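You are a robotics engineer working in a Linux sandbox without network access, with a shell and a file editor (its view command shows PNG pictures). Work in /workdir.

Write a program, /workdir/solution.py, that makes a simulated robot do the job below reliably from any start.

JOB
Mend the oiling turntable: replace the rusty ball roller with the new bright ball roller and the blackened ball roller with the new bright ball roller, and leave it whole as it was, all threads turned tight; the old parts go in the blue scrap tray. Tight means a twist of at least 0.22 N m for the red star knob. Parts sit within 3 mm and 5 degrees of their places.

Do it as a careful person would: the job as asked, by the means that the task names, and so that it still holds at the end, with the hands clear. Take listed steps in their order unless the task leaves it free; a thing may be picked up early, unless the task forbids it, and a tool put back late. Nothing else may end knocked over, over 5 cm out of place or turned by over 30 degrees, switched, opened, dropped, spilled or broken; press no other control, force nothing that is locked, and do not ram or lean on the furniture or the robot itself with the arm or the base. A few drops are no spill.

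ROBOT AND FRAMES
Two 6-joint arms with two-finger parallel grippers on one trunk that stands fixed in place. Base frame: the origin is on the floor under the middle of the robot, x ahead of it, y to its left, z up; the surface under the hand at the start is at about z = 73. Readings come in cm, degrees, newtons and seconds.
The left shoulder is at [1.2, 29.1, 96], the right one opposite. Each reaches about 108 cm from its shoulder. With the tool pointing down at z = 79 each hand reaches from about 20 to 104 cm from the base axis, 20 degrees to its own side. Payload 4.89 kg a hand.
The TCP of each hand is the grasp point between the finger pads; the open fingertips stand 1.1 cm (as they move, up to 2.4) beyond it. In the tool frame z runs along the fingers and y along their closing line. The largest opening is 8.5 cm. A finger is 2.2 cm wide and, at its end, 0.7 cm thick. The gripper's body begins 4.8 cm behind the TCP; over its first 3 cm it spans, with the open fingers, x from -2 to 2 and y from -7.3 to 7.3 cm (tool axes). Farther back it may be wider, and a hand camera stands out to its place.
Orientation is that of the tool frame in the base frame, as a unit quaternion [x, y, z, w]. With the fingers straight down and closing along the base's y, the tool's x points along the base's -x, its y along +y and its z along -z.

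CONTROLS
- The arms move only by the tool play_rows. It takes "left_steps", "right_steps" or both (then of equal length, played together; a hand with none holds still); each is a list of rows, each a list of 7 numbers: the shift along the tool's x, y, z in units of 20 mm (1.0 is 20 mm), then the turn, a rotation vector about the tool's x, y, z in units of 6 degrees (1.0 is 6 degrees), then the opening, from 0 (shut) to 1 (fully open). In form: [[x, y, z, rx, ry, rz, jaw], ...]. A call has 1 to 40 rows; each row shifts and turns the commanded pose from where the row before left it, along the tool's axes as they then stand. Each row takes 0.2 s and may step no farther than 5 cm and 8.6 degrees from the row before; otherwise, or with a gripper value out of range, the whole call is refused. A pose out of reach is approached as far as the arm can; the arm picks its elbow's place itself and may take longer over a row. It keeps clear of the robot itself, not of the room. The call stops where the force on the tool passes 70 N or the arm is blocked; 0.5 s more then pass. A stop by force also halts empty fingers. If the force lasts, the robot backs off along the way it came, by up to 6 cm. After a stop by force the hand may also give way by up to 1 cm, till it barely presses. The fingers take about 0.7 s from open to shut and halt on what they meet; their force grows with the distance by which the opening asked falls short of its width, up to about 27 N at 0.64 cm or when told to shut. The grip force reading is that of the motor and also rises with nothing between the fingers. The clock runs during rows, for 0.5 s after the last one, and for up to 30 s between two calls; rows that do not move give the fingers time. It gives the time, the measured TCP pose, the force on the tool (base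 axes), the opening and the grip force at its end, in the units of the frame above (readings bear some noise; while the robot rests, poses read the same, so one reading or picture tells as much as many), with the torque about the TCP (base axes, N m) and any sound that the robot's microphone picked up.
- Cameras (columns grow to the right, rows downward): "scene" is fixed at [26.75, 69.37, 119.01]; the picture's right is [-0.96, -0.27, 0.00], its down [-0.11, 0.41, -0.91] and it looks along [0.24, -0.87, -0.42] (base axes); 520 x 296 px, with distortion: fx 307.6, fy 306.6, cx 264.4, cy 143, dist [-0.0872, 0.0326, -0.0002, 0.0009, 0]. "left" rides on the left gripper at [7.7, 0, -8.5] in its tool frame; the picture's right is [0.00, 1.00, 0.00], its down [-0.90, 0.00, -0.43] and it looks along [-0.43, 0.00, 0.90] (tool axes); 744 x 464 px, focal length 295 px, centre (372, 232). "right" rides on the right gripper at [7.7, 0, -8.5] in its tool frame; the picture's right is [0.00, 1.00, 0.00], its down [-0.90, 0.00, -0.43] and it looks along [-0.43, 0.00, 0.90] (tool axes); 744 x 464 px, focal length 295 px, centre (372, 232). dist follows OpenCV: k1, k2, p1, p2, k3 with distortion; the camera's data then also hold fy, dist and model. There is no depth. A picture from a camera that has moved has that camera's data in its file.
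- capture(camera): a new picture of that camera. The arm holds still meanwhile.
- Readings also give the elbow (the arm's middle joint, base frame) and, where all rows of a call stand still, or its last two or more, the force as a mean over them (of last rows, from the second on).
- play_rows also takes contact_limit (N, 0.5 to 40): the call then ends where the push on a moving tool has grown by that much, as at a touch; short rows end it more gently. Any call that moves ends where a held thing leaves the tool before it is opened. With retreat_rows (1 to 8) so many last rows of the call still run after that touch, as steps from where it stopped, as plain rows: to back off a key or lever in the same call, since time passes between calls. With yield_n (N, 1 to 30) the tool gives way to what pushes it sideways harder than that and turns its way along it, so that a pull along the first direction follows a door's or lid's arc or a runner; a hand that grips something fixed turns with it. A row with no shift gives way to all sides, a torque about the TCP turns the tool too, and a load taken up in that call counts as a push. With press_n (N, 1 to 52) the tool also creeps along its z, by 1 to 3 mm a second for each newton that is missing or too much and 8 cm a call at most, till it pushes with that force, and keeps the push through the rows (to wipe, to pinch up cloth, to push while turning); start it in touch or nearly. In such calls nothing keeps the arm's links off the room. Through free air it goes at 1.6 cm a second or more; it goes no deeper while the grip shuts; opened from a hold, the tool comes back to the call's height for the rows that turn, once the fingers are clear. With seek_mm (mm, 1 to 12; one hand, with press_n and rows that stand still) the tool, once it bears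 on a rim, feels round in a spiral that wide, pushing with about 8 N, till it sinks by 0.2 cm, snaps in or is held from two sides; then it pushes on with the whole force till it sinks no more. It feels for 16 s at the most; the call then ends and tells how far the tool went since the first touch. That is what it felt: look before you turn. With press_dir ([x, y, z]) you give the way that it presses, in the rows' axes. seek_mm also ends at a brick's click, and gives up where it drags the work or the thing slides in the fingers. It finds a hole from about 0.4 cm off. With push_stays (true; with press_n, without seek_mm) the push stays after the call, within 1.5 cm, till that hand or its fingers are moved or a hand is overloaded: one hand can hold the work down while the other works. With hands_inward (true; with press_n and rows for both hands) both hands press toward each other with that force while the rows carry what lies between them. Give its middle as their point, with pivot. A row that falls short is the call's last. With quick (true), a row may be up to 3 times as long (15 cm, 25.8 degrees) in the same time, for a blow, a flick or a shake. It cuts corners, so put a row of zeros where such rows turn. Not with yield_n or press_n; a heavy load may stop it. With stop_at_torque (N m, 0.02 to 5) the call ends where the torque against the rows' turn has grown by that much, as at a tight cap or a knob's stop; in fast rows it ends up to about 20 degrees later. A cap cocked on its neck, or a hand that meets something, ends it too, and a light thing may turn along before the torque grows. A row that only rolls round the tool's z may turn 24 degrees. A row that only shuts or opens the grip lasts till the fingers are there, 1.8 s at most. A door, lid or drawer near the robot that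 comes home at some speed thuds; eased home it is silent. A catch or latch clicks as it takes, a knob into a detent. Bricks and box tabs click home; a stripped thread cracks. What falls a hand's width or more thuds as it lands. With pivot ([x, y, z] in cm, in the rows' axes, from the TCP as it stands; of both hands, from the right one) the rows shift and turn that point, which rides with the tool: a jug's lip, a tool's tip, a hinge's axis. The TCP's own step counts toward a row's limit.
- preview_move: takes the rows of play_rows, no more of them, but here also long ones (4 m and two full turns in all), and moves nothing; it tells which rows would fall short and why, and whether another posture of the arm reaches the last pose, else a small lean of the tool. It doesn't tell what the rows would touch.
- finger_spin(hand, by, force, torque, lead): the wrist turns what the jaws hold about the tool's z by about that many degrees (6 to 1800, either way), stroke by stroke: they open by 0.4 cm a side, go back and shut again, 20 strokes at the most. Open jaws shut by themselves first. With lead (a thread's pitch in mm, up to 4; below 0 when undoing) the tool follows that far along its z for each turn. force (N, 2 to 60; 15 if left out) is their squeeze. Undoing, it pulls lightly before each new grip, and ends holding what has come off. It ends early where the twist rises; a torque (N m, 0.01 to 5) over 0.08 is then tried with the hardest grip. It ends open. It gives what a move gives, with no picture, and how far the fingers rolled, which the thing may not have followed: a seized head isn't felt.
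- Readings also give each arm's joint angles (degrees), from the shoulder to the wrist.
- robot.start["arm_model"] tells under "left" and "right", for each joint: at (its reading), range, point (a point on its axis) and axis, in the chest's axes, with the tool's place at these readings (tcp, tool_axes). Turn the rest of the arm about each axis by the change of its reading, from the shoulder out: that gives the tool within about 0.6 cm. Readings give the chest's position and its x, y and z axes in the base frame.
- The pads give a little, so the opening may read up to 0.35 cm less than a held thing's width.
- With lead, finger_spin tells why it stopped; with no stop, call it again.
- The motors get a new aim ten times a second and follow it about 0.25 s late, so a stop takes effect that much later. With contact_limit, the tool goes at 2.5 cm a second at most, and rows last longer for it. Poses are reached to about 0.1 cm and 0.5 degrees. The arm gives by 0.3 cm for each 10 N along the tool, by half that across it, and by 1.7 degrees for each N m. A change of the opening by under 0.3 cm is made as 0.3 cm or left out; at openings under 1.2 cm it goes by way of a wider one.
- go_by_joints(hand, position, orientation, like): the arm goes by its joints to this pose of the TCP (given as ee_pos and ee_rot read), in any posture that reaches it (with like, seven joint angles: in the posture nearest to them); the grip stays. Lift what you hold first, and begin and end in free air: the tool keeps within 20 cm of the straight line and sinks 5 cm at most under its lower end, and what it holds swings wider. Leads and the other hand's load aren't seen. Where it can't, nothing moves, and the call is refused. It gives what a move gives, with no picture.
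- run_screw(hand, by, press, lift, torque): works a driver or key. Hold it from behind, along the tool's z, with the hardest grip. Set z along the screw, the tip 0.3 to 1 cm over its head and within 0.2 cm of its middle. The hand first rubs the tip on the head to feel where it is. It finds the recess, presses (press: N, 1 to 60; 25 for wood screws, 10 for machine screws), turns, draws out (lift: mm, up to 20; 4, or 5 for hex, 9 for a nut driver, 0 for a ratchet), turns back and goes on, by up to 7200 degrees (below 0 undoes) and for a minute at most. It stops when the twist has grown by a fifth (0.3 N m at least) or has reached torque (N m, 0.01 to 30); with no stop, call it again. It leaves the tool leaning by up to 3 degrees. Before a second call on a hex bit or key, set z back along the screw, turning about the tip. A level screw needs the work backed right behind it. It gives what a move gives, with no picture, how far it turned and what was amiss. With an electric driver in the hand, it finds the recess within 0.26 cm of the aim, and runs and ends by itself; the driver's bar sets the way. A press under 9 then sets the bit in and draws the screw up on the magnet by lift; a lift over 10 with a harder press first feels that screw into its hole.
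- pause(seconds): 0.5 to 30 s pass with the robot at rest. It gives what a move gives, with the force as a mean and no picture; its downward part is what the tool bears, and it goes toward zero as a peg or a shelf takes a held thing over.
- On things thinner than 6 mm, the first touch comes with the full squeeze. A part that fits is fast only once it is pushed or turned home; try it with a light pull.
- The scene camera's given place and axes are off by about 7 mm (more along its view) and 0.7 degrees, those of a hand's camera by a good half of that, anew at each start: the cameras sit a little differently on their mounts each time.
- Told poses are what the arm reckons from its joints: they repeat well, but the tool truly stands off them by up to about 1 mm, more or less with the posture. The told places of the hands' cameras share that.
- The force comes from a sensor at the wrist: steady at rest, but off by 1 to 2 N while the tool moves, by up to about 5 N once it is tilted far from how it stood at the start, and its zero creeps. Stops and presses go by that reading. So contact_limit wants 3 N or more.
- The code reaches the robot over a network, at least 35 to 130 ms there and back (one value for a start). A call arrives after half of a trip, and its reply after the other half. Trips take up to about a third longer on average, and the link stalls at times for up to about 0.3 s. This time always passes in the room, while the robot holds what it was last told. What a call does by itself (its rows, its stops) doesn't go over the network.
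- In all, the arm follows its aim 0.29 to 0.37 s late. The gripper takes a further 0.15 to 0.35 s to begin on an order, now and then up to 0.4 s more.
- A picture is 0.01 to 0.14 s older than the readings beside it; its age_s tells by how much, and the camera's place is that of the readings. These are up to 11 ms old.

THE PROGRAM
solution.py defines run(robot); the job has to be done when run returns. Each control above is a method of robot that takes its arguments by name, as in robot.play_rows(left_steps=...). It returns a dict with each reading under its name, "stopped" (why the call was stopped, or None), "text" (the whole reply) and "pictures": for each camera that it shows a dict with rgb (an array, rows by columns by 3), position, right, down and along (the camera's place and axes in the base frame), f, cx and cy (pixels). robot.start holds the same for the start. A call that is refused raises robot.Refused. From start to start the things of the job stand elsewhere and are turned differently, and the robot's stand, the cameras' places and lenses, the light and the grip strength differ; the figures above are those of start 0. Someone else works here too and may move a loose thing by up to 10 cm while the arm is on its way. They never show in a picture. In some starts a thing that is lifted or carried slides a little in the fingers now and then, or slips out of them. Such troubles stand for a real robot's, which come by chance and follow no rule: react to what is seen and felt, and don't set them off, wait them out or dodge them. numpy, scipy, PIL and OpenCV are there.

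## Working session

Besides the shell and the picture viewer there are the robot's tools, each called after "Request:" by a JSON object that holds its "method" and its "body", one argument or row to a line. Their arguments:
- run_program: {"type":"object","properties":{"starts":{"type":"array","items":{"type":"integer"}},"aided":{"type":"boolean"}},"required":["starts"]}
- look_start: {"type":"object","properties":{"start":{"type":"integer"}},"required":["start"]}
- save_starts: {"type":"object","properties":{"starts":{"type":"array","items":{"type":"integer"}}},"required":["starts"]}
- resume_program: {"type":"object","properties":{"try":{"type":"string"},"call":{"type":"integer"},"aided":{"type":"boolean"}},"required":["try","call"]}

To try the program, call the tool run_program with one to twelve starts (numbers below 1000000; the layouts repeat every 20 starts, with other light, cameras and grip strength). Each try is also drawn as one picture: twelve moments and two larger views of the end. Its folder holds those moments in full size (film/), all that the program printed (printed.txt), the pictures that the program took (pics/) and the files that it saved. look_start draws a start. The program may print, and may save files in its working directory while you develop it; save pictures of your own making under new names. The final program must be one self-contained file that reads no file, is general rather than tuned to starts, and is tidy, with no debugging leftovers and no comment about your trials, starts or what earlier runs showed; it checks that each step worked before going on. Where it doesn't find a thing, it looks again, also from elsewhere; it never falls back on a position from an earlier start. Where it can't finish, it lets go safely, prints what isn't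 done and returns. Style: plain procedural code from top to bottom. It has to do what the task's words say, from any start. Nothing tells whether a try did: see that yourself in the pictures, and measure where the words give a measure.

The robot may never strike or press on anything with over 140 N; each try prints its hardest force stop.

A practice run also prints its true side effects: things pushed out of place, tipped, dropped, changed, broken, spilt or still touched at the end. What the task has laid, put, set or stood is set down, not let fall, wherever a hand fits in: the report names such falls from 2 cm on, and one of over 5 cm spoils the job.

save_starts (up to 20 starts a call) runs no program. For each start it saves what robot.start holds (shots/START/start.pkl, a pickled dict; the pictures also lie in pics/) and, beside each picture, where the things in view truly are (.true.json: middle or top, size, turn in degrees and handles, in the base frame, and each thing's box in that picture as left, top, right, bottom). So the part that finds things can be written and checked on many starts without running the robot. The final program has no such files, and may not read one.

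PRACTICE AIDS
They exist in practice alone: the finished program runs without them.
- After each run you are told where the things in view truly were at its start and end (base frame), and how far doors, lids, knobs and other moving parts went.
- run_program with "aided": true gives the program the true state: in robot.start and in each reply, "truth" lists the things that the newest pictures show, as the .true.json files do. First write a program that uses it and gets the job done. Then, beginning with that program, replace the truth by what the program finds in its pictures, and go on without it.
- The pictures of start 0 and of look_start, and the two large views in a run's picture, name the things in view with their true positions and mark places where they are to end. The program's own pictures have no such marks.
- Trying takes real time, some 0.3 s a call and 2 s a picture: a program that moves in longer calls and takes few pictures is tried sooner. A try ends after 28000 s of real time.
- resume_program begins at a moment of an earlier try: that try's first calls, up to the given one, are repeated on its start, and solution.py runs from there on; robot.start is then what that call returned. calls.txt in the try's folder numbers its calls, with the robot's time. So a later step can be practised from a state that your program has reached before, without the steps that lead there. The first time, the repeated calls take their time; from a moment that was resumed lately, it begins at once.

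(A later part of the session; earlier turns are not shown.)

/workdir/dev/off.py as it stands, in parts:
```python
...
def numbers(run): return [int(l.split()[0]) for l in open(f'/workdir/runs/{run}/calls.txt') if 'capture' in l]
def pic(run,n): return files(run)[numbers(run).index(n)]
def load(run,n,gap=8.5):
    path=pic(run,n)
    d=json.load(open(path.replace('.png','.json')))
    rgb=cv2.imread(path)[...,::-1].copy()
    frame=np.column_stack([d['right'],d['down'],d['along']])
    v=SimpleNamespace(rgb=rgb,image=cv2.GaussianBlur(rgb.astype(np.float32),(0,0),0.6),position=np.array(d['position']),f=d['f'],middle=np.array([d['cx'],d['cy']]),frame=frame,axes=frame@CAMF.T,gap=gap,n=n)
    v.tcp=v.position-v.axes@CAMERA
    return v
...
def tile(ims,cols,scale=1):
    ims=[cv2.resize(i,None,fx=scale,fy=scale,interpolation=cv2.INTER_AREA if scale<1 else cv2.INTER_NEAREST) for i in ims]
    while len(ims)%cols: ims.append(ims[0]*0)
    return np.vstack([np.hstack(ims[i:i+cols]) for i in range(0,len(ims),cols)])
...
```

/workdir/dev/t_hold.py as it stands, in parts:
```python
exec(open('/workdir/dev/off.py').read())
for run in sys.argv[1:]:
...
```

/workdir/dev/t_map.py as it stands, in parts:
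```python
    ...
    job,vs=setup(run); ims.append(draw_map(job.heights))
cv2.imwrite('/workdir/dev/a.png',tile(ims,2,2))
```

```bash
cd /workdir; show(){ awk -v a=$2 -v b=$3 '{n=substr($2,2)+0; if(n>=a&&n<=b) print}' runs/$1/log.txt | grep -v "   pocket\|fit .* nudge" | cut -c1-${4:-215}; }; echo 28; show 016_start28 245 290; echo 36; show 016_start36 383 436; echo 33; show 016_start33 396 420;  show 016_start33 486 515
```

```text
28
 316.3 #245 attitude blackened roller 0 0.0 room 2.25
 320.9 #248    measure (1.4, 2.22) [53.53 -3.69  1.39] moved [ 0.02 -0.01 -0.  ] score 0.89 share 0.84
 325.4 #251 closed blackened roller p [53.55 -3.67  5.14] F [-0.6, 0.5, -0.1] Tz 0.01 gap 2.74 gf 36.1 J7 32.0 
 325.4 #252 HOLD blackened roller score 0.71 fixed [-0.06  0.02 -0.  ] 0.75 loose [-0.09 -0.    0.05] -1.08 0.76 offset [-0.07  0.    3.74] T [ 0.03 -0.02  3.6 ] t0 
 327.2 #253 STOP stopped in row 6 (left hand): the held thing left the tool; the commanded pose is now the measured one p [53.53 -3.68 13.64] F [-0.4, 0.1, -0.5] Tz 0.0 gap 0.0 gf 25.7 J7 32.2 stopped in row 6 (left
 327.2 #253 MISHAP the blackened roller left the fingers p [53.53 -3.68 13.64] F [-0.4, 0.1, -0.5] Tz 0.0 gap 0.0 gf 25.7 J7 32.2 stopped in row 6 (left hand): the held thing left the tool; the comman
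 332.8 #259    spot blackened roller [54.01 -4.48  0.6 ] score 0.56
 332.8 #259 FOUND blackened roller [53.89 -4.42  0.9 ] share 0.5 T [53.6, -4.2, 76.6] y-101.0 t29
 336.8 #263 tray [37.07 23.02] [12.93  9.9 ] 65.38 T [37.1, 22.9, 74.5] y-114.0 t0
 336.8 #264 attitude blackened roller 0 0.0 room 0.17
 341.3 #267    measure (1.4, 2.22) [54.28 -4.47  0.9 ] moved [ 0.39 -0.04 -0.  ] score 0.5 share 0.41
 346.6 #270 closed blackened roller p [54.28 -4.45  5.06] F [0.0, 4.3, 3.7] Tz -0.01 gap 3.15 gf 35.6 J7 32.4 
 346.6 #271 HOLD blackened roller score 0.43 fixed [-0.33 -0.57 -0.  ] 0.35 loose [-0.18 -0.    0.04] -3.46 0.38 offset [-0.32 -0.6   4.15] T [ 0.69 -0.07  2.84] t29 
 353.1 #273 carried blackened roller p [36.16 20.99 14.3 ] F [-0.1, -0.6, -0.5] Tz 0.01 gap 2.89 gf 35.7 J7 13.3 
 353.1 #274 attitude blackened roller 30 0.0 room 1.04
 354.8 #276 HOLD blackened roller score 0.52 fixed [ 0.4   0.34 -0.  ] 0.38 loose [ 0.12  0.02 -0.27] -0.6 0.36 offset [-0.26 -0.23  4.68] T [0.75 0.1  3.17] t15 SLID
 354.8 #276 tray floor 90 1.0
 359.4 #278 set down blackened roller -0.49 p [35.88 21.07  4.59] F [-0.6, 0.0, -1.0] Tz 0.02 gap 2.89 gf 35.5 J7 44.0 
 360.6 #279 let go blackened roller [36.21 21.02 -0.09] p [35.88 21.07  4.59] F [-0.6, 0.0, -0.4] Tz 0.02 gap 4.26 gf 0.2 J7 44.0 
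 365.5 #284    spot blackened roller [35.09 20.7   0.51] score 0.87
 365.5 #284 FOUND blackened roller [35.11 20.69  0.33] share 0.97 T [35.1, 20.6, 74.8] y-71.0 t0
 369.3 #288    measure (10.0, 2.63) [49.03  1.15 -0.  ] moved [ 0.09 -0.18 -0.  ] score 0.75 share 0.69
 369.3 #288 BASE [49.03  1.15 -0.  ] 23.0 ['steel', 'steel', 'steel', 'steel', None] T [49.0, 1.1, 77.6] y-103.0 t0
36
 512.5 #384 carried first new roller p [ 34.81 -17.19   9.2 ] F [-0.5, -0.1, -0.7] Tz 0.0 gap 2.81 gf 33.6 J7 52.5 
 516.7 #386 set down first new roller -0.09 p [ 34.71 -17.29   3.74] F [-0.6, -0.2, 1.0] Tz 0.01 gap 2.81 gf 33.8 J7 52.3 stopped in row 9 (left hand): the force on the tool changed by as much
 518.0 #387 let go first new roller [ 34.85 -17.25  -0.09] p [ 34.71 -17.29   3.74] F [-0.6, 0.0, 0.4] Tz 0.01 gap 4.15 gf 0.1 J7 52.3 
 522.8 #392    spot first new roller [ 34.61 -17.25  -0.09] score 0.82
 522.8 #392 FOUND first new roller [ 34.63 -17.27  -0.07] share 0.96 T [34.7, -17.3, 74.4] y116.0 t0
 522.8 #393 attitude first new roller 0 0.0 room 2.54
 526.9 #396    measure (1.4, 2.22) [ 34.68 -17.27  -0.07] moved [ 0.05  0.   -0.  ] score 0.81 share 0.91
 531.8 #399 closed first new roller p [ 34.68 -17.29   3.76] F [-0.8, -0.2, 0.9] Tz 0.01 gap 2.81 gf 33.6 J7 52.3 
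 531.8 #400 HOLD first new roller score 0.5 fixed [-0.13  0.   -0.  ] 0.5 loose [ 0.39 -0.02 -0.69] -0.62 0.84 offset [-0.13  0.02  3.83] T [ 7.8  -2.85  3.03] t0 
 533.6 #401 STOP stopped in row 5 (left hand): the held thing left the tool; the commanded pose is now the measured one p [ 34.67 -17.26   9.05] F [-0.3, 0.4, 0.4] Tz -0.01 gap 0.0 gf 27.4 J7 52.3 stopped in row 5 (
 533.6 #401 MISHAP the first new roller left the fingers p [ 34.67 -17.26   9.05] F [-0.3, 0.4, 0.4] Tz -0.01 gap 0.0 gf 27.4 J7 52.3 stopped in row 5 (left hand): the held thing left the tool; the comman
 540.1 #407    spot first new roller [ 34.27 -18.78   0.  ] score 0.16
 543.4 #411    spot first new roller [ 47.31 -10.98   2.5 ] score 0.36
 549.1 #415    spot first new roller [ 47.41 -10.24   2.8 ] score 0.38
 549.1 #415 FOUND first new roller [ 47.4  -10.36   2.74] share 0.39 T [48.2, -10.7, 75.9] y-91.0 t0
 549.1 #416 attitude first new roller 0 0.0 room 2.43
 553.1 #419    measure (1.4, 2.22) [ 47.4  -10.57   2.74] moved [ 0.01 -0.22 -0.  ] score 0.59 share 0.4
 557.9 #422 closed first new roller p [ 47.42 -10.64   6.75] F [-1.0, 1.2, 5.3] Tz 0.0 gap 0.0 gf 23.8 J7 40.3 
 557.9 #422 MISHAP the fingers did not close on the first new roller p [ 47.42 -10.64   6.75] F [-1.0, 1.2, 5.3] Tz 0.0 gap 0.0 gf 23.8 J7 40.3 
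 564.1 #428    spot first new roller [ 47.48 -10.09   3.34] score 0.36
 564.1 #428 FOUND first new roller [ 47.59 -10.13   3.15] share 0.37 T [48.2, -10.7, 75.9] y-92.0 t0
 564.1 #429 attitude first new roller 0 0.0 room 2.58
 567.5 #432    measure (1.4, 2.22) [ 47.12 -10.56   3.15] moved [-0.46 -0.43  0.  ] score 0.5 share 0.32
 572.4 #435 closed first new roller p [ 47.14 -10.59   6.94] F [-0.5, 0.0, 0.2] Tz 0.01 gap 0.0 gf 26.7 J7 40.4 
 572.4 #435 MISHAP the fingers did not close on the first new roller p [ 47.14 -10.59   6.94] F [-0.5, 0.0, 0.2] Tz 0.01 gap 0.0 gf 26.7 J7 40.4 
33
 498.5 #396 MISHAP the second new roller does not go onto its seat p [ 52.78 -12.17   6.92] F [0.0, 1.0, -1.0] Tz -0.02 gap 2.77 gf 27.5 J7 -1.8 
 498.5 #396 spot second new roller [ 33.2 -12.8] free 5.57
 502.9 #398 carried second new roller p [ 33.17 -12.73  11.07] F [0.5, 0.9, -0.6] Tz -0.01 gap 2.77 gf 27.7 J7 10.8 
 506.9 #400 set down second new roller 0.04 p [ 33.16 -12.84   3.72] F [0.3, 0.4, 0.9] Tz 0.0 gap 2.77 gf 27.8 J7 10.8 stopped in row 9 (left hand): the force on the tool changed by as much
 508.2 #401 let go second new roller [ 33.18 -12.87   0.04] p [ 33.16 -12.84   3.72] F [0.3, 0.7, 0.7] Tz 0.0 gap 4.17 gf 0.1 J7 10.8 
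 514.4 #407    spot second new roller [ 33.18 -12.87   0.04] score 0.81
 514.4 #407 FOUND second new roller [ 33.24 -12.87  -0.03] share 0.94 T [33.2, -12.9, 74.4] y-53.0 t0
 514.4 #408 attitude second new roller 100 0.0 room 1.79
 519.2 #412    measure (1.4, 2.22) [ 33.25 -12.85  -0.03] moved [0.01 0.02 0.  ] score 0.71 share 0.78
 524.2 #415 closed second new roller p [ 33.26 -12.92   3.78] F [0.3, 0.7, 0.8] Tz -0.01 gap 2.77 gf 27.8 J7 150.8 
 524.2 #416 HOLD second new roller score 0.57 fixed [-0.01 -0.02  0.  ] 0.71 loose [-0.05 -0.    0.07] -0.11 0.76 offset [-0.09 -0.    3.8 ] T [-0.05  0.07  3.71] t0 
 529.1 #418 carried second new roller p [ 52.7  -11.79  10.95] F [-0.3, 0.5, -0.6] Tz 0.0 gap 2.77 gf 28.3 J7 138.2 
 529.1 #419 attitude second new roller 10 0.0 room 2.17
 604.0 #486 MISHAP the second new roller does not go onto its seat p [ 52.87 -12.14   6.98] F [0.0, 1.0, -0.3] Tz -0.02 gap 2.77 gf 27.6 J7 48.0 
 604.0 #486 spot second new roller [ 33.2 -12.8] free 5.57
 608.4 #488 carried second new roller p [ 33.16 -12.82  11.03] F [0.6, 1.0, -0.4] Tz -0.02 gap 2.77 gf 27.6 J7 61.0 
 612.6 #490 set down second new roller -0.04 p [ 33.2  -12.84   3.77] F [0.4, 0.6, 0.8] Tz -0.02 gap 2.77 gf 27.6 J7 60.7 stopped in row 9 (left hand): the force on the tool changed by as much
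 613.9 #491 let go second new roller [ 33.3  -12.83  -0.04] p [ 33.12 -12.76   3.77] F [0.4, 0.7, 0.2] Tz -0.02 gap 4.17 gf 0.1 J7 60.8 
 619.0 #496    spot second new roller [ 33.22 -12.75  -0.04] score 0.82
 619.0 #496 FOUND second new roller [ 33.21 -12.78   0.01] share 0.96 T [33.2, -12.8, 74.4] y-142.0 t0
 619.0 #497 attitude second new roller 100 0.0 room 1.75
 623.8 #501    measure (1.4, 2.22) [ 33.22 -12.8    0.01] moved [ 0.01 -0.02  0.  ] score 0.7 share 0.78
 628.1 #504 closed second new roller p [ 33.2  -12.79   3.71] F [0.2, 0.8, 0.5] Tz 0.0 gap 2.77 gf 28.0 J7 150.9 
 628.1 #505 HOLD second new roller score 0.58 fixed [-0.03  0.01  0.  ] 0.76 loose [-0.08 -0.    0.07] -0.65 0.79 offset [-0.01 -0.01  3.7 ] T [-0.01  0.11  3.67] t0 
 633.0 #507 carried second new roller p [ 52.75 -11.93  11.08] F [-0.7, 1.2, -0.3] Tz -0.02 gap 2.77 gf 27.4 J7 138.1 
 633.0 #508 attitude second new roller 10 0.0 room 2.15
 636.6 #512 HOLD second new roller score 0.53 fixed [0. 0. 0.] 0.72 loose [-0.19 -0.    0.16] -1.68 0.78 offset [-0.   -0.01  3.7 ] T [ 0.07 -0.04  3.67] t0 
 636.6 #512    measure (1.16, 1.2) [ 52.7  -11.98   1.5 ] moved [-0.05 -0.03 -0.  ] score 0.94 share 0.85
```

```bash
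cd /workdir; cat > dev/pv.py <<'E'
# pv.py run scale cols n[:x0,y0,x1,y1] ...
exec(open('/workdir/dev/off.py').read())
run=sys.argv[1]; ims=[]
for a in sys.argv[4:]:
    r=run
    if '/' in a: r,a=a.split('/')
    n,*c=a.split(':'); n=min(numbers(r),key=lambda k:abs(k-int(n)))
    im=cv2.imread(pic(r,n))
    if c: x0,y0,x1,y1=map(int,c[0].split(',')); im=im[y0:y1,x0:x1].copy()
    cv2.putText(im,str(n),(3,14),0,0.5,(0,255,255),1); ims.append(im)
cv2.imwrite('/workdir/dev/a.png',tile(ims,int(sys.argv[3]),float(sys.argv[2])))
E
python3 dev/pv.py 016_start28 1 2 257 264 270 276 016_start36/405 016_start36/419
```

```text
(no output)
```

View /workdir/dev/a.png

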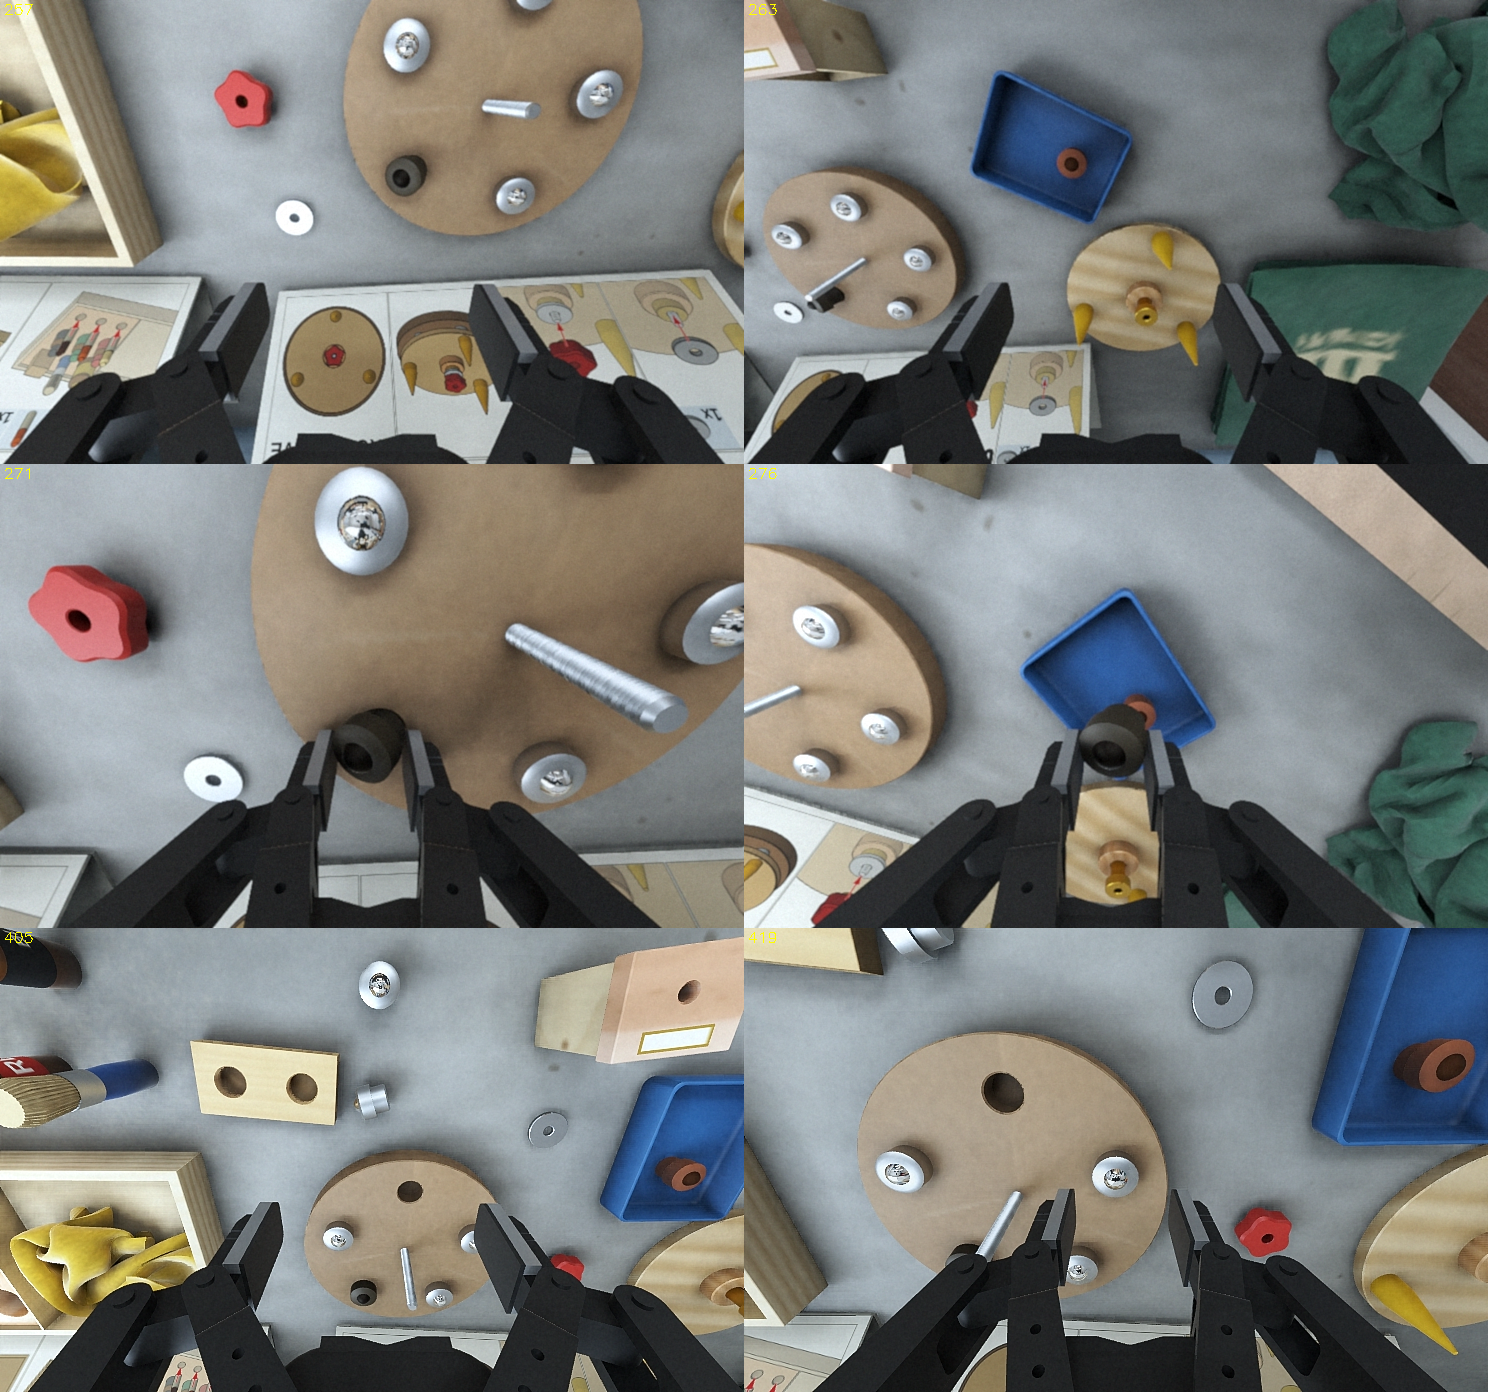

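```bash
cd /workdir; python3 - <<'E'
import pickle,numpy as np
s=pickle.load(open('shots/0/start.pkl','rb'))
m=s['arm_model']['left']
for k,v in (m.items() if isinstance(m,dict) else enumerate(m)):
    if isinstance(v,list) and isinstance(v[0],dict):
        for j in v: print(j)
    else: print(k,v)
E
python3 dev/pv.py 016_start36 4 4 405:335,135,415,215 407:250,135,330,215 409:310,130,390,210 411:220,130,300,210; cp dev/a.png dev/b.png; python3 dev/pv.py 016_start36 0.6 2 405 407 409 411; python3 -c "
import cv2,numpy as np
a=cv2.imread('dev/a.png');b=cv2.imread('dev/b.png');w=max(a.shape[1],b.shape[1])
cv2.imwrite('dev/a.png',np.vstack([cv2.copyMakeBorder(i,0,0,0,w-i.shape[1],0) for i in (a,b)]))"
```

```text
at [20.35, 11.48, 0.0, 83.91, 95.41, 90.0, 20.39]
range [[-170.0, 170.0], [-95.0, 112.0], [0.0, 0.0], [2.0, 164.0], [-66.0, 273.0], [-170.0, 170.0], [-175.0, 175.0]]
point [[6.0, 42.0, 0.0], [1.2, 29.06, 0.0], [1.2, 29.06, 0.0], [13.68, 38.4, 41.65], [50.28, 24.83, 37.97], [45.86, 12.92, 37.97], [55.24, 9.44, 27.98]]
axis [[0.0, 0.0, -1.0], [0.3478, 0.9376, 0.0], [0.0, 0.0, 0.0], [0.3478, 0.9376, 0.0], [-0.3478, -0.9376, 0.0], [0.9376, -0.3478, 0.0005], [-0.0005, 0.0002, 1.0]]
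slides [False, False, False, False, False, False, False]
tcp [55.25, 9.44, 13.77]
tool_axes [[-1.0, -0.0008, -0.0005], [-0.0008, 1.0, -0.0002], [0.0005, -0.0002, -1.0]]
```

View /workdir/dev/a.png

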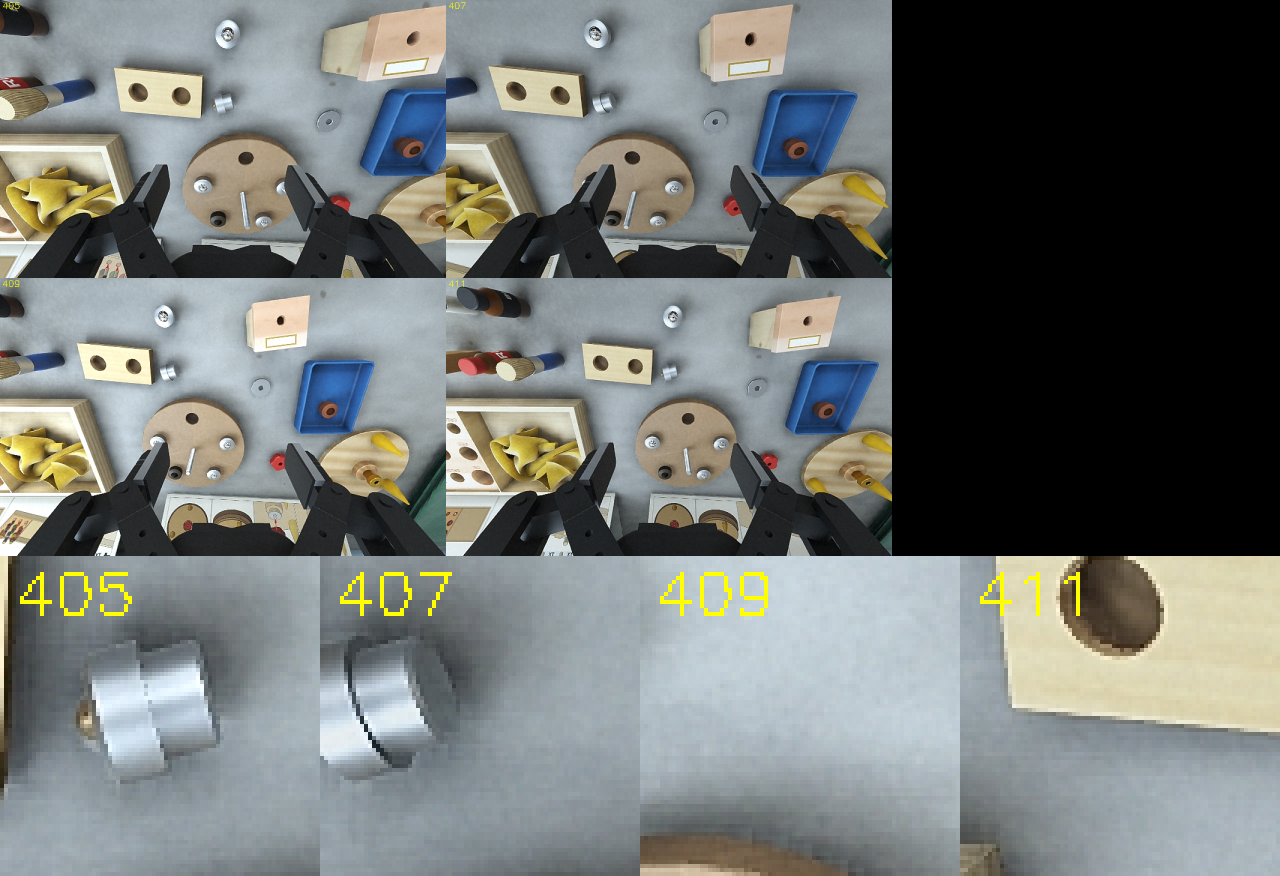

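```bash
cd /workdir; cat dev/build.sh; cat src/a_head.py src/b_motion.py src/c_vision.py
```

```text
#!/bin/bash
# build.sh [final]
cd /workdir/src
if [ "$1" = final ]; then cat [a-z]_*.py | grep -v '# dev$' | python3 -c "
import sys,re
s=sys.stdin.read(); s=re.sub(r'\n{4,}','\n\n\n',s); sys.stdout.write(s)" > ../solution.py; else cat [a-z]_*.py > ../solution.py; fi
cd ..; python3 -c "import solution" && wc -l solution.py; python3 -m pyflakes solution.py 2>/dev/null
"""Mend the oiling turntable with the left hand.

Knob, washer and disc (with its bush) are parked on the bench, the two worn rollers are
exchanged, and the turntable is built up again. Lengths are in cm and angles in degrees.
A part's place is the middle of its underside, with its height counted from the bench.
"""
from types import SimpleNamespace

import cv2
import numpy as np
from scipy import ndimage
from scipy.optimize import least_squares
from scipy.spatial.transform import Rotation

DOWN = np.diag([-1.0, 1.0, -1.0])
CAMERA = np.array([7.69, 0.0, -8.47])
CAMERA_AXES = np.array([[0, -0.9024, -0.4309], [1, 0, 0], [0, -0.4309, 0.9024]])
FULL_GAP = 8.5
CLEAR = 15.5  # the empty hand passes over everything at this height

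# Colours as (brightness, red over blue, green over both) against the grey of the bench.
COLOURS = {'steel': (0.15, -0.03, 0.0), 'rust': (-0.45, 0.73, -0.1), 'soot': (-0.75, 0.16, 0.02),
           'wood': (-0.1, 0.42, 0.05), 'red': (-0.3, 1.05, -0.55), 'blue': (-0.5, -0.95, 0.03),
           'yellow': (-0.05, 1.25, 0.38), 'green': (-0.55, -0.25, 0.35)}

# rings: round edges as (radius, height); face: a band of one colour as (inner, outer radius, height);
# grip: the TCP's height over the part's underside; width: what the fingers close on.
ROLLER = dict(rings=[(1.4, 2.22), (0.71, 2.45)], face=(0.8, 1.3, 2.35), radius=1.4, top=2.8, grip=3.75, width=2.78)
PARTS = {name: SimpleNamespace(**part) for name, part in {
    'knob': dict(rings=[(0.43, 2.1)], face=(0.6, 1.5, 2.1), colour='red', radius=2.1, top=2.1, grip=2.65, width=3.9),
    'washer': dict(rings=[(1.68, 0.4), (0.457, 0.4)], face=(0.6, 1.5, 0.4), colour='steel', radius=1.7, top=0.4,
                   grip=2.2, width=3.38),
    'disc': dict(rings=[(9.5, 1.14), (2.2, 2.56)], face=(3.0, 6.0, 1.2), colour='wood', radius=9.5, top=1.2,
                 grip=3.5, width=4.4),
    'rusty roller': dict(ROLLER, colour='rust'),
    'blackened roller': dict(ROLLER, colour='soot'),
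    'first new roller': dict(ROLLER, colour='steel'),
    'second new roller': dict(ROLLER, colour='steel')}.items()}
BASE_RINGS = [(10.0, 2.63), (0.305, 9.2)]
POCKET_RINGS = [(1.16, 1.2)]
BUSH_RINGS = [(1.3, 5.2), (0.45, 5.2)]
POCKET_CIRCLE = 6.82
SEAT = {'roller': 1.5, 'bush': 2.7, 'disc': 4.3, 'washer': 7.9, 'knob': 8.3}
STUD_TOP = 9.2
THREAD = 0.125
TIGHT = 0.22

CELL = 0.4
MAP_X, MAP_Y = np.arange(12, 84, CELL), np.arange(-62, 58, CELL)
CELLS = np.stack(np.meshgrid(MAP_X, MAP_Y, indexing='ij'), -1)
LEVELS = np.r_[0:13, 14:22:2]
UNSEEN = 28.0


class Mishap(Exception):
    """A step went wrong in a way that a new look and another try may mend."""


class Unfinished(Exception):
    """The job cannot go on."""


import time  # dev
T0 = time.time()  # dev
def log(job, *words):  # dev
    with open('log.txt', 'a') as f:  # dev
        print('%6.1f' % job.last['clock'], '#%d' % getattr(job, 'calls', 0), *[np.round(w, 2) if isinstance(w, (float, np.ndarray)) else w for w in words], file=f)  # dev
def true(job, name):  # dev
    key = {'first new roller': 'bright', 'second new roller': 'bright', 'rusty roller': 'rusty', 'blackened roller': 'blackened'}.get(name, name)  # dev
    found = [t for t in getattr(job, 'truth', None) or [] if key in t['name'] and 'centre' in t]  # dev
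    ref = job.places[name][:2] if name in job.places and name != getattr(job.held, 'name', None) else tcp(job)[:2]  # dev
    found.sort(key=lambda t: np.hypot(*(np.array(t['centre'][:2]) - ref)))  # dev
    return 'T %s y%s t%s' % (found[0]['centre'], found[0].get('yaw'), found[0].get('tilt')) if found else 'T -'  # dev
def true_offset(job, view):  # dev
    key = {'first new roller': 'bright', 'second new roller': 'bright', 'rusty roller': 'rusty', 'blackened roller': 'blackened'}.get(job.held.name, job.held.name)  # dev
    found = sorted([t for t in getattr(job, 'truth', None) or [] if key in t['name'] and 'centre' in t], key=lambda t: np.linalg.norm(np.array(t['centre']) - view.position))  # dev
    half = {'knob': 1.05, 'washer': 0.2, 'disc': 3.5}.get(key, 1.4)  # dev
    return 'T %s t%s' % ((view.axes.T @ (np.array(found[0]['centre']) - [0, 0, half] - view.position) + CAMERA).round(2), found[0].get('tilt')) if found else 'T -'  # dev
def feel(job):  # dev
    r = job.last  # dev
    return 'p %s F %s Tz %s gap %s gf %s J7 %s %s' % (tcp(job).round(2), r['left_force'], r['left_torque'][2], gap(job), r['left_gripper_force'], wrist(job), (r['stopped'] or '')[:70])  # dev
np.set_printoptions(suppress=True)  # dev

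# ---------------------------------------------------------------- moving the hand

def hand_axes(yaw, pitch=0.0):
    return Rotation.from_euler('ZY', [yaw, -pitch], degrees=True).as_matrix() @ DOWN


def tcp(job):
    return np.array(job.last['left_ee_pos'], float) - [0, 0, job.bench]


def axes(job):
    return Rotation.from_quat(job.last['left_ee_rot']).as_matrix()


def gap(job):
    return job.last['left_finger_gap']


def wrist(job):
    return job.last['left_joint angles'][-1]


def heading(job):
    """The hand's yaw, counted on past a half turn as the wrist joint is."""
    side = axes(job)[:, 1]
    yaw = np.degrees(np.arctan2(-side[0], side[1]))
    return yaw + 360 * round((wrist(job) - job.last['left_joint angles'][0] - yaw) / 360)


def fingertip(opening):
    """How far the fingertips stand beyond the TCP."""
    return 1.08 + 5.7 * (np.sqrt(1 - (opening / 11.4 - 0.087) ** 2) - 0.753)


def with_jaw(rows, opening):
    return [[*map(float, row), float(opening / FULL_GAP)] for row in rows]


def play(job, rows, **options):
    """Play rows at the present opening. Returns whether they were stopped; notices a lost part."""
    for first in range(0, len(rows), 40):
        job.last = job.robot.play_rows(left_steps=with_jaw(rows[first:first + 40], job.opening), **options)
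        job.calls += 1  # dev
        if 'microphone' in job.last['text'] or 'sound' in job.last['text']: log(job, 'SOUND', [l for l in job.last['text'].split('\n') if 'microphone' in l or 'sound' in l])  # dev
        if job.last['stopped'] and 'as was asked' not in job.last['stopped'] and 'amount asked' not in job.last['stopped']: log(job, 'STOP', job.last['stopped'], feel(job))  # dev
        if job.held and (gap(job) < PARTS[job.held.name].width - 1.0 or 'left the tool' in (job.last['stopped'] or '')):
            name, job.held = job.held.name, None
            job.places[name] = np.r_[tcp(job)[:2], 0]
            raise Mishap(f'the {name} left the fingers')
        if job.last['stopped']:
            return True
    return False


def line_rows(start, start_axes, goal, goal_axes, step, swing=8):
    turn = Rotation.from_matrix(start_axes.T @ goal_axes).as_rotvec()
    count = int(np.ceil(max(1, np.linalg.norm(goal - start) / step, np.degrees(np.linalg.norm(turn)) / swing)))
    shift = start_axes.T @ (goal - start) / count / 2
    return [np.r_[Rotation.from_rotvec(-turn * i / count).apply(shift), np.degrees(turn) / count / 6]
            for i in range(count)]


def move(job, goal, step=4.0, **options):
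    """Take the TCP along a straight line into the aimed attitude. Returns whether it arrived."""
    goal = np.array(goal, float)
    rows = line_rows(tcp(job), axes(job), goal, hand_axes(job.yaw, job.pitch), step)
    if np.linalg.norm(rows[-1][:3]) > 0.5 and not options:
        rows.append(np.zeros(6))
    return not play(job, rows, **options) and np.linalg.norm(tcp(job) - goal) < 0.6


def go(job, goal, step=4.0):
    if not move(job, goal, step) and not move(job, goal, 1.0, contact_limit=5):
        log(job, 'SHORT', np.array(goal), job.last['text'].replace('\n', ' | ')[:900])  # dev
        raise Mishap('the hand did not get where it was sent')


def settle(job, goal, within=0.06):
    """Correct the hand's place until it is right to a fraction of a millimetre."""
    for _ in range(6):
        go(job, goal, 1.5)
        if np.linalg.norm((tcp(job) - goal)[:2]) < within:
            break


def lower(job, goal, force=4.0, step=0.4):
    """Go down gently until something is touched; returns how far above the goal that was."""
    move(job, goal, step, contact_limit=force)
    return tcp(job)[2] - goal[2]


def roll(job, by, advance=0.0, **options):
    """Turn about the fingers' axis, clockwise as seen from above."""
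    count = int(np.ceil(abs(by) / 24))
    stopped = play(job, [[0, 0, advance / count / 2, 0, 0, by / count / 6]] * count, **options)
    job.yaw = heading(job)
    return stopped


def turn_to(job, yaw, pitch=0.0):
    """Aim at a new attitude. A wide turn is made on the spot, the rest with the next move."""
    if abs(heading(job) - yaw) > 30:
        if abs(job.pitch) > 3:
            job.pitch = 0.0
            move(job, tcp(job))
        roll(job, heading(job) - yaw)
    job.yaw, job.pitch = yaw, pitch


def rise(job, height=CLEAR):
    if tcp(job)[2] < height - 0.3:
        go(job, np.r_[tcp(job)[:2], height], 1.5 if job.held else 3.0)


def set_opening(job, opening):
    if opening > 0:
        job.held = None
    if opening != job.opening:
        job.opening = opening
        play(job, [np.zeros(6)])


def within_reach(job, goal, yaw, pitch):
    """Whether the hand can turn to this attitude where it is, go over the goal and come down on it."""
    here, level, aimed = tcp(job), hand_axes(yaw), hand_axes(yaw, pitch)
    above = np.r_[goal[:2], max(goal[2], min(here[2], CLEAR))]
    rows = line_rows(here, axes(job), here, hand_axes(heading(job)), 400, 180)
    rows.append([0, 0, 0, 0, 0, (heading(job) - yaw) / 6])
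    rows += line_rows(here, level, above, aimed, 400, 180) + line_rows(above, aimed, goal, aimed, 400, 180)
    job.calls += 1  # dev
    return 'every row is in reach' in job.robot.preview_move(left_steps=with_jaw(rows, job.opening))['text']


def park_right_hand(job):
    """Stand the idle arm upright, with its shoulder turned away from the bench."""
    here = np.array(job.last['right_ee_pos'], float)
    frame = Rotation.from_quat(job.last['right_ee_rot']).as_matrix()
    above, parked = np.array([55.0, -35.0, 125.0]), np.array([34.0, -20.0, 145.0])
    rows = line_rows(here, frame, above, frame, 4) + line_rows(above, frame, parked, frame, 4)
    job.last = job.robot.play_rows(right_steps=with_jaw(rows, FULL_GAP))
    job.calls += 1  # dev
    if np.linalg.norm(job.last['right_ee_pos'] - parked) > 5:
        raise Unfinished('the right arm did not get out of the way')


# ---------------------------------------------------------------- pictures, colours and round edges

def look(job):
    reply = job.robot.capture(camera='left')
    job.truth = reply.get('truth'); job.calls += 1  # dev
    picture = reply['pictures']['left']
    frame = np.column_stack([picture['right'], picture['down'], picture['along']])
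    return SimpleNamespace(
        image=cv2.GaussianBlur(picture['rgb'].astype(np.float32), (0, 0), 0.6),
        position=np.array(picture['position']), f=picture['f'], middle=np.array([picture['cx'], picture['cy']]),
        frame=frame, axes=frame @ CAMERA_AXES.T, gap=gap(job))


def in_hand(job, view, offsets):
    """Where points that ride with the tool were when this picture was taken."""
    return view.position - [0, 0, job.bench] + (offsets - CAMERA) @ view.axes.T


def project(job, view, points):
    """Pixels of points, allowing for the camera's true shift and turn from its told pose."""
    told = (points + [0, 0, job.bench] - view.position) @ view.frame
    seen = (told - job.mount[:3]) @ Rotation.from_rotvec(job.mount[3:]).as_matrix()
    return view.middle + view.f * seen[..., :2] / np.maximum(seen[..., 2:], 0.1)


def sample(image, pixels, border=cv2.BORDER_REPLICATE):
    return cv2.remap(image.astype(np.float32, copy=False), pixels.astype(np.float32), None, cv2.INTER_CUBIC,
                     borderMode=border)


def plane(xs, ys, height):
    return np.stack(np.meshgrid(xs, ys, [height], indexing='ij'), -1)[:, :, 0]


def circle(angles, centre, radius, lean=np.eye(3)):
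    return centre + radius * np.stack([np.cos(angles), np.sin(angles), 0 * angles], -1) @ lean.T


def unhidden(job, view):
    """The pixels that the hand itself does not cover."""
    half, tip = view.gap / 2, fingertip(view.gap)
    finger = [(half - 0.2, tip + 0.2), (half + 1.0, tip + 0.2), (half - 0.2, tip - 4), (half + 2.0, tip - 4)]
    link = [(half + 0.2, tip - 3.8), (half + 2.2, tip - 3.6), (7.0, -6.8), (1.5, -8)]
    blocks = [[(x, side * y, z) for x in (-wide, wide) for y, z in outline]
              for side in (-1, 1) for wide, outline in ((1.3, finger), (1.7, link))]
    blocks.append([(x, y, z) for x in (-2, 2.2) for y in (-4, 4) for z in (-5.6, -8)])
    hand = np.zeros(view.image.shape[:2], np.uint8)
    for block in blocks:
        corners = project(job, view, in_hand(job, view, np.array(block)))
        cv2.fillConvexPoly(hand, cv2.convexHull(np.clip(corners, -3000, 3000).astype(np.int32)), 1)
    return ~ndimage.binary_dilation(hand, iterations=4)


def in_sight(job, view, points):
    return sample(unhidden(job, view), project(job, view, points), cv2.BORDER_CONSTANT) > 0.5


def tints(image):
    """Brightness and two colour differences, all as logarithms."""
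    red, green, blue = np.moveaxis(np.log(np.maximum(image, 0) + 12.0), -1, 0)
    return np.stack([(red + green + blue) / 3, red - blue, green - (red + blue) / 2], -1)


def shows(job, view, points, colour):
    """Where the picture, at these points, is nearer to this colour than to any other."""
    seen = (tints(sample(view.image, project(job, view, points))) - job.grey).astype(np.float32)
    apart = {name: ((seen - np.float32(tint)) ** 2) @ np.float32([0.25, 1, 4]) for name, tint in COLOURS.items()}
    return apart[colour] <= np.minimum.reduce(list(apart.values()))


def ring_map(job, view, xs, ys, radius, height):
    """For each place on a level, how well the picture's edges follow a circle round it (up to 1)."""
    cell = xs[1] - xs[0]
    pad = int(radius / cell) + 3
    wider = [v[0] + cell * np.arange(-pad, len(v) + pad) for v in (xs, ys)]
    level = sample(view.image, project(job, view, plane(*wider, height)))
    gx, gy = cv2.Sobel(level, -1, 0, 1) / 8, cv2.Sobel(level, -1, 1, 0) / 8
    xx, yy, xy = (gx * gx).sum(2), (gy * gy).sum(2), (gx * gy).sum(2)
    strength = xx + yy + (60 * cell) ** 2
    dx, dy = np.mgrid[-pad:pad + 1, -pad:pad + 1] * cell
    weight = np.exp(-0.5 * ((np.hypot(dx, dy) - radius) / (0.6 * cell)) ** 2)
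    weight, angle = weight / weight.sum(), 2 * np.arctan2(dy, dx)
    score = (cv2.filter2D((xx - yy) / strength, -1, weight * np.cos(angle))
             + cv2.filter2D(2 * xy / strength, -1, weight * np.sin(angle)))
    return score[pad:-pad, pad:-pad]


def rings_map(job, view, xs, ys, rings, foot):
    return np.mean([ring_map(job, view, xs, ys, radius, foot + height) for radius, height in rings], 0)


def best_rings(job, views, rings, near, span, cell, feet=None):
    """The place near a point that best shows these rings, and its score."""
    xs, ys = (v + np.arange(-span, span, cell) for v in near[:2])
    feet = [near[2]] if feet is None else feet
    score = np.array([np.mean([rings_map(job, view, xs, ys, rings, foot) for view in views], 0) for foot in feet])
    k, i, j = np.unravel_index(score.argmax(), score.shape)
    return np.array([xs[i], ys[j], feet[k]]), score[k, i, j]


def ring_edges(job, view, ring, reach):
    """The strongest edges within reach pixels of a circle: their angles, pixels and normals."""
    angles = np.linspace(0, 2 * np.pi, 120 if ring[1] > 3 else 40, endpoint=False)
    pixels = project(job, view, circle(angles, *ring))
    along = project(job, view, circle(angles + 1e-3, *ring)) - pixels
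    normals = along[:, ::-1] * [1, -1] / np.linalg.norm(along, axis=1)[:, None]
    offsets = np.arange(-reach, reach + 0.01, 0.25)
    outer, inner = (sample(view.image, pixels[:, None] + (offsets[:, None] + half) * normals[:, None])
                    for half in (0.5, -0.5))
    slope = np.linalg.norm(outer - inner, axis=2)
    peak, row = slope.argmax(1), np.arange(len(angles))
    good = (peak > 0) & (peak < len(offsets) - 1) & (slope.max(1) > 5)
    good &= ((pixels > 4) & (pixels < np.array(view.image.shape[1::-1]) - 5)).all(1)
    peak = np.clip(peak, 1, len(offsets) - 2)
    before, at, after = (slope[row, peak + k] for k in (-1, 0, 1))
    offset = offsets[peak] + 0.25 * np.clip((before - after) / (2 * (before - 2 * at + after) - 1e-6), -1, 1)
    return angles[good], (pixels + offset[:, None] * normals)[good], normals[good]


def soften(errors, scale):
    """Errors as a least-squares fit should count them: those far beyond the scale hardly pull."""
    return np.sign(errors) * np.sqrt(np.log1p((errors / scale) ** 2))


def fit_edges(views, model, guess, spreads, reaches):
    """Adjust the numbers of a model, which gives a camera and circles, until the circles lie on edges.

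    Returns the numbers and the share of the circles' outline that agrees with them.
    """
    numbers = guess
    for reach in reaches:
        camera, rings = model(numbers)
        edges = [[ring_edges(camera, view, ring, min(reach, 2.5 + ring[1])) for ring in rings] for view in views]

        def errors(trial):
            camera, rings = model(trial)
            return np.concatenate([
                soften(((project(camera, view, circle(angles, *ring)) - pixels) * normals).sum(1), 0.4)
                for view, found in zip(views, edges) for ring, (angles, pixels, normals) in zip(rings, found)])

        numbers = least_squares(lambda trial: np.r_[errors(trial), (trial - guess) / spreads], numbers).x
    outline = len(views) * sum(120 if ring[1] > 3 else 40 for ring in rings)
    return numbers, np.sum(abs(errors(numbers)) < 1.2) / outline


def fit_rings(job, views, rings, foot, height_spread=1e-3, lean=0.0, lean_spread=1e-3):
    """Refine a round part's place, and its lean about the hand's closing line."""
    def model(numbers):
        turned = Rotation.from_rotvec(np.radians(numbers[3]) * views[-1].axes[:, 1]).as_matrix()
        return job, [(numbers[:3] + height * turned[:, 2], radius, turned) for radius, height in rings]

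    numbers, share = fit_edges(views, model, np.r_[foot, lean], np.array([1, 1, height_spread, lean_spread]), (3, 2, 1.25))
    return numbers[:3], numbers[3], share


def measure(job, views, rings, near, span=0.8):
    """The exact place of rings that are expected near a point and at its height."""
    foot, score = best_rings(job, views, rings, near, span, 0.06 if span < 1.5 else 0.12)
    foot, _, share = fit_rings(job, views, rings, foot)
    log(job, '   measure', rings[0], foot, 'moved', foot - near, 'score', float(score), 'share', float(share))  # dev
    if score < 0.2:
        raise Mishap('a part is not where it was last seen')
    return foot
```

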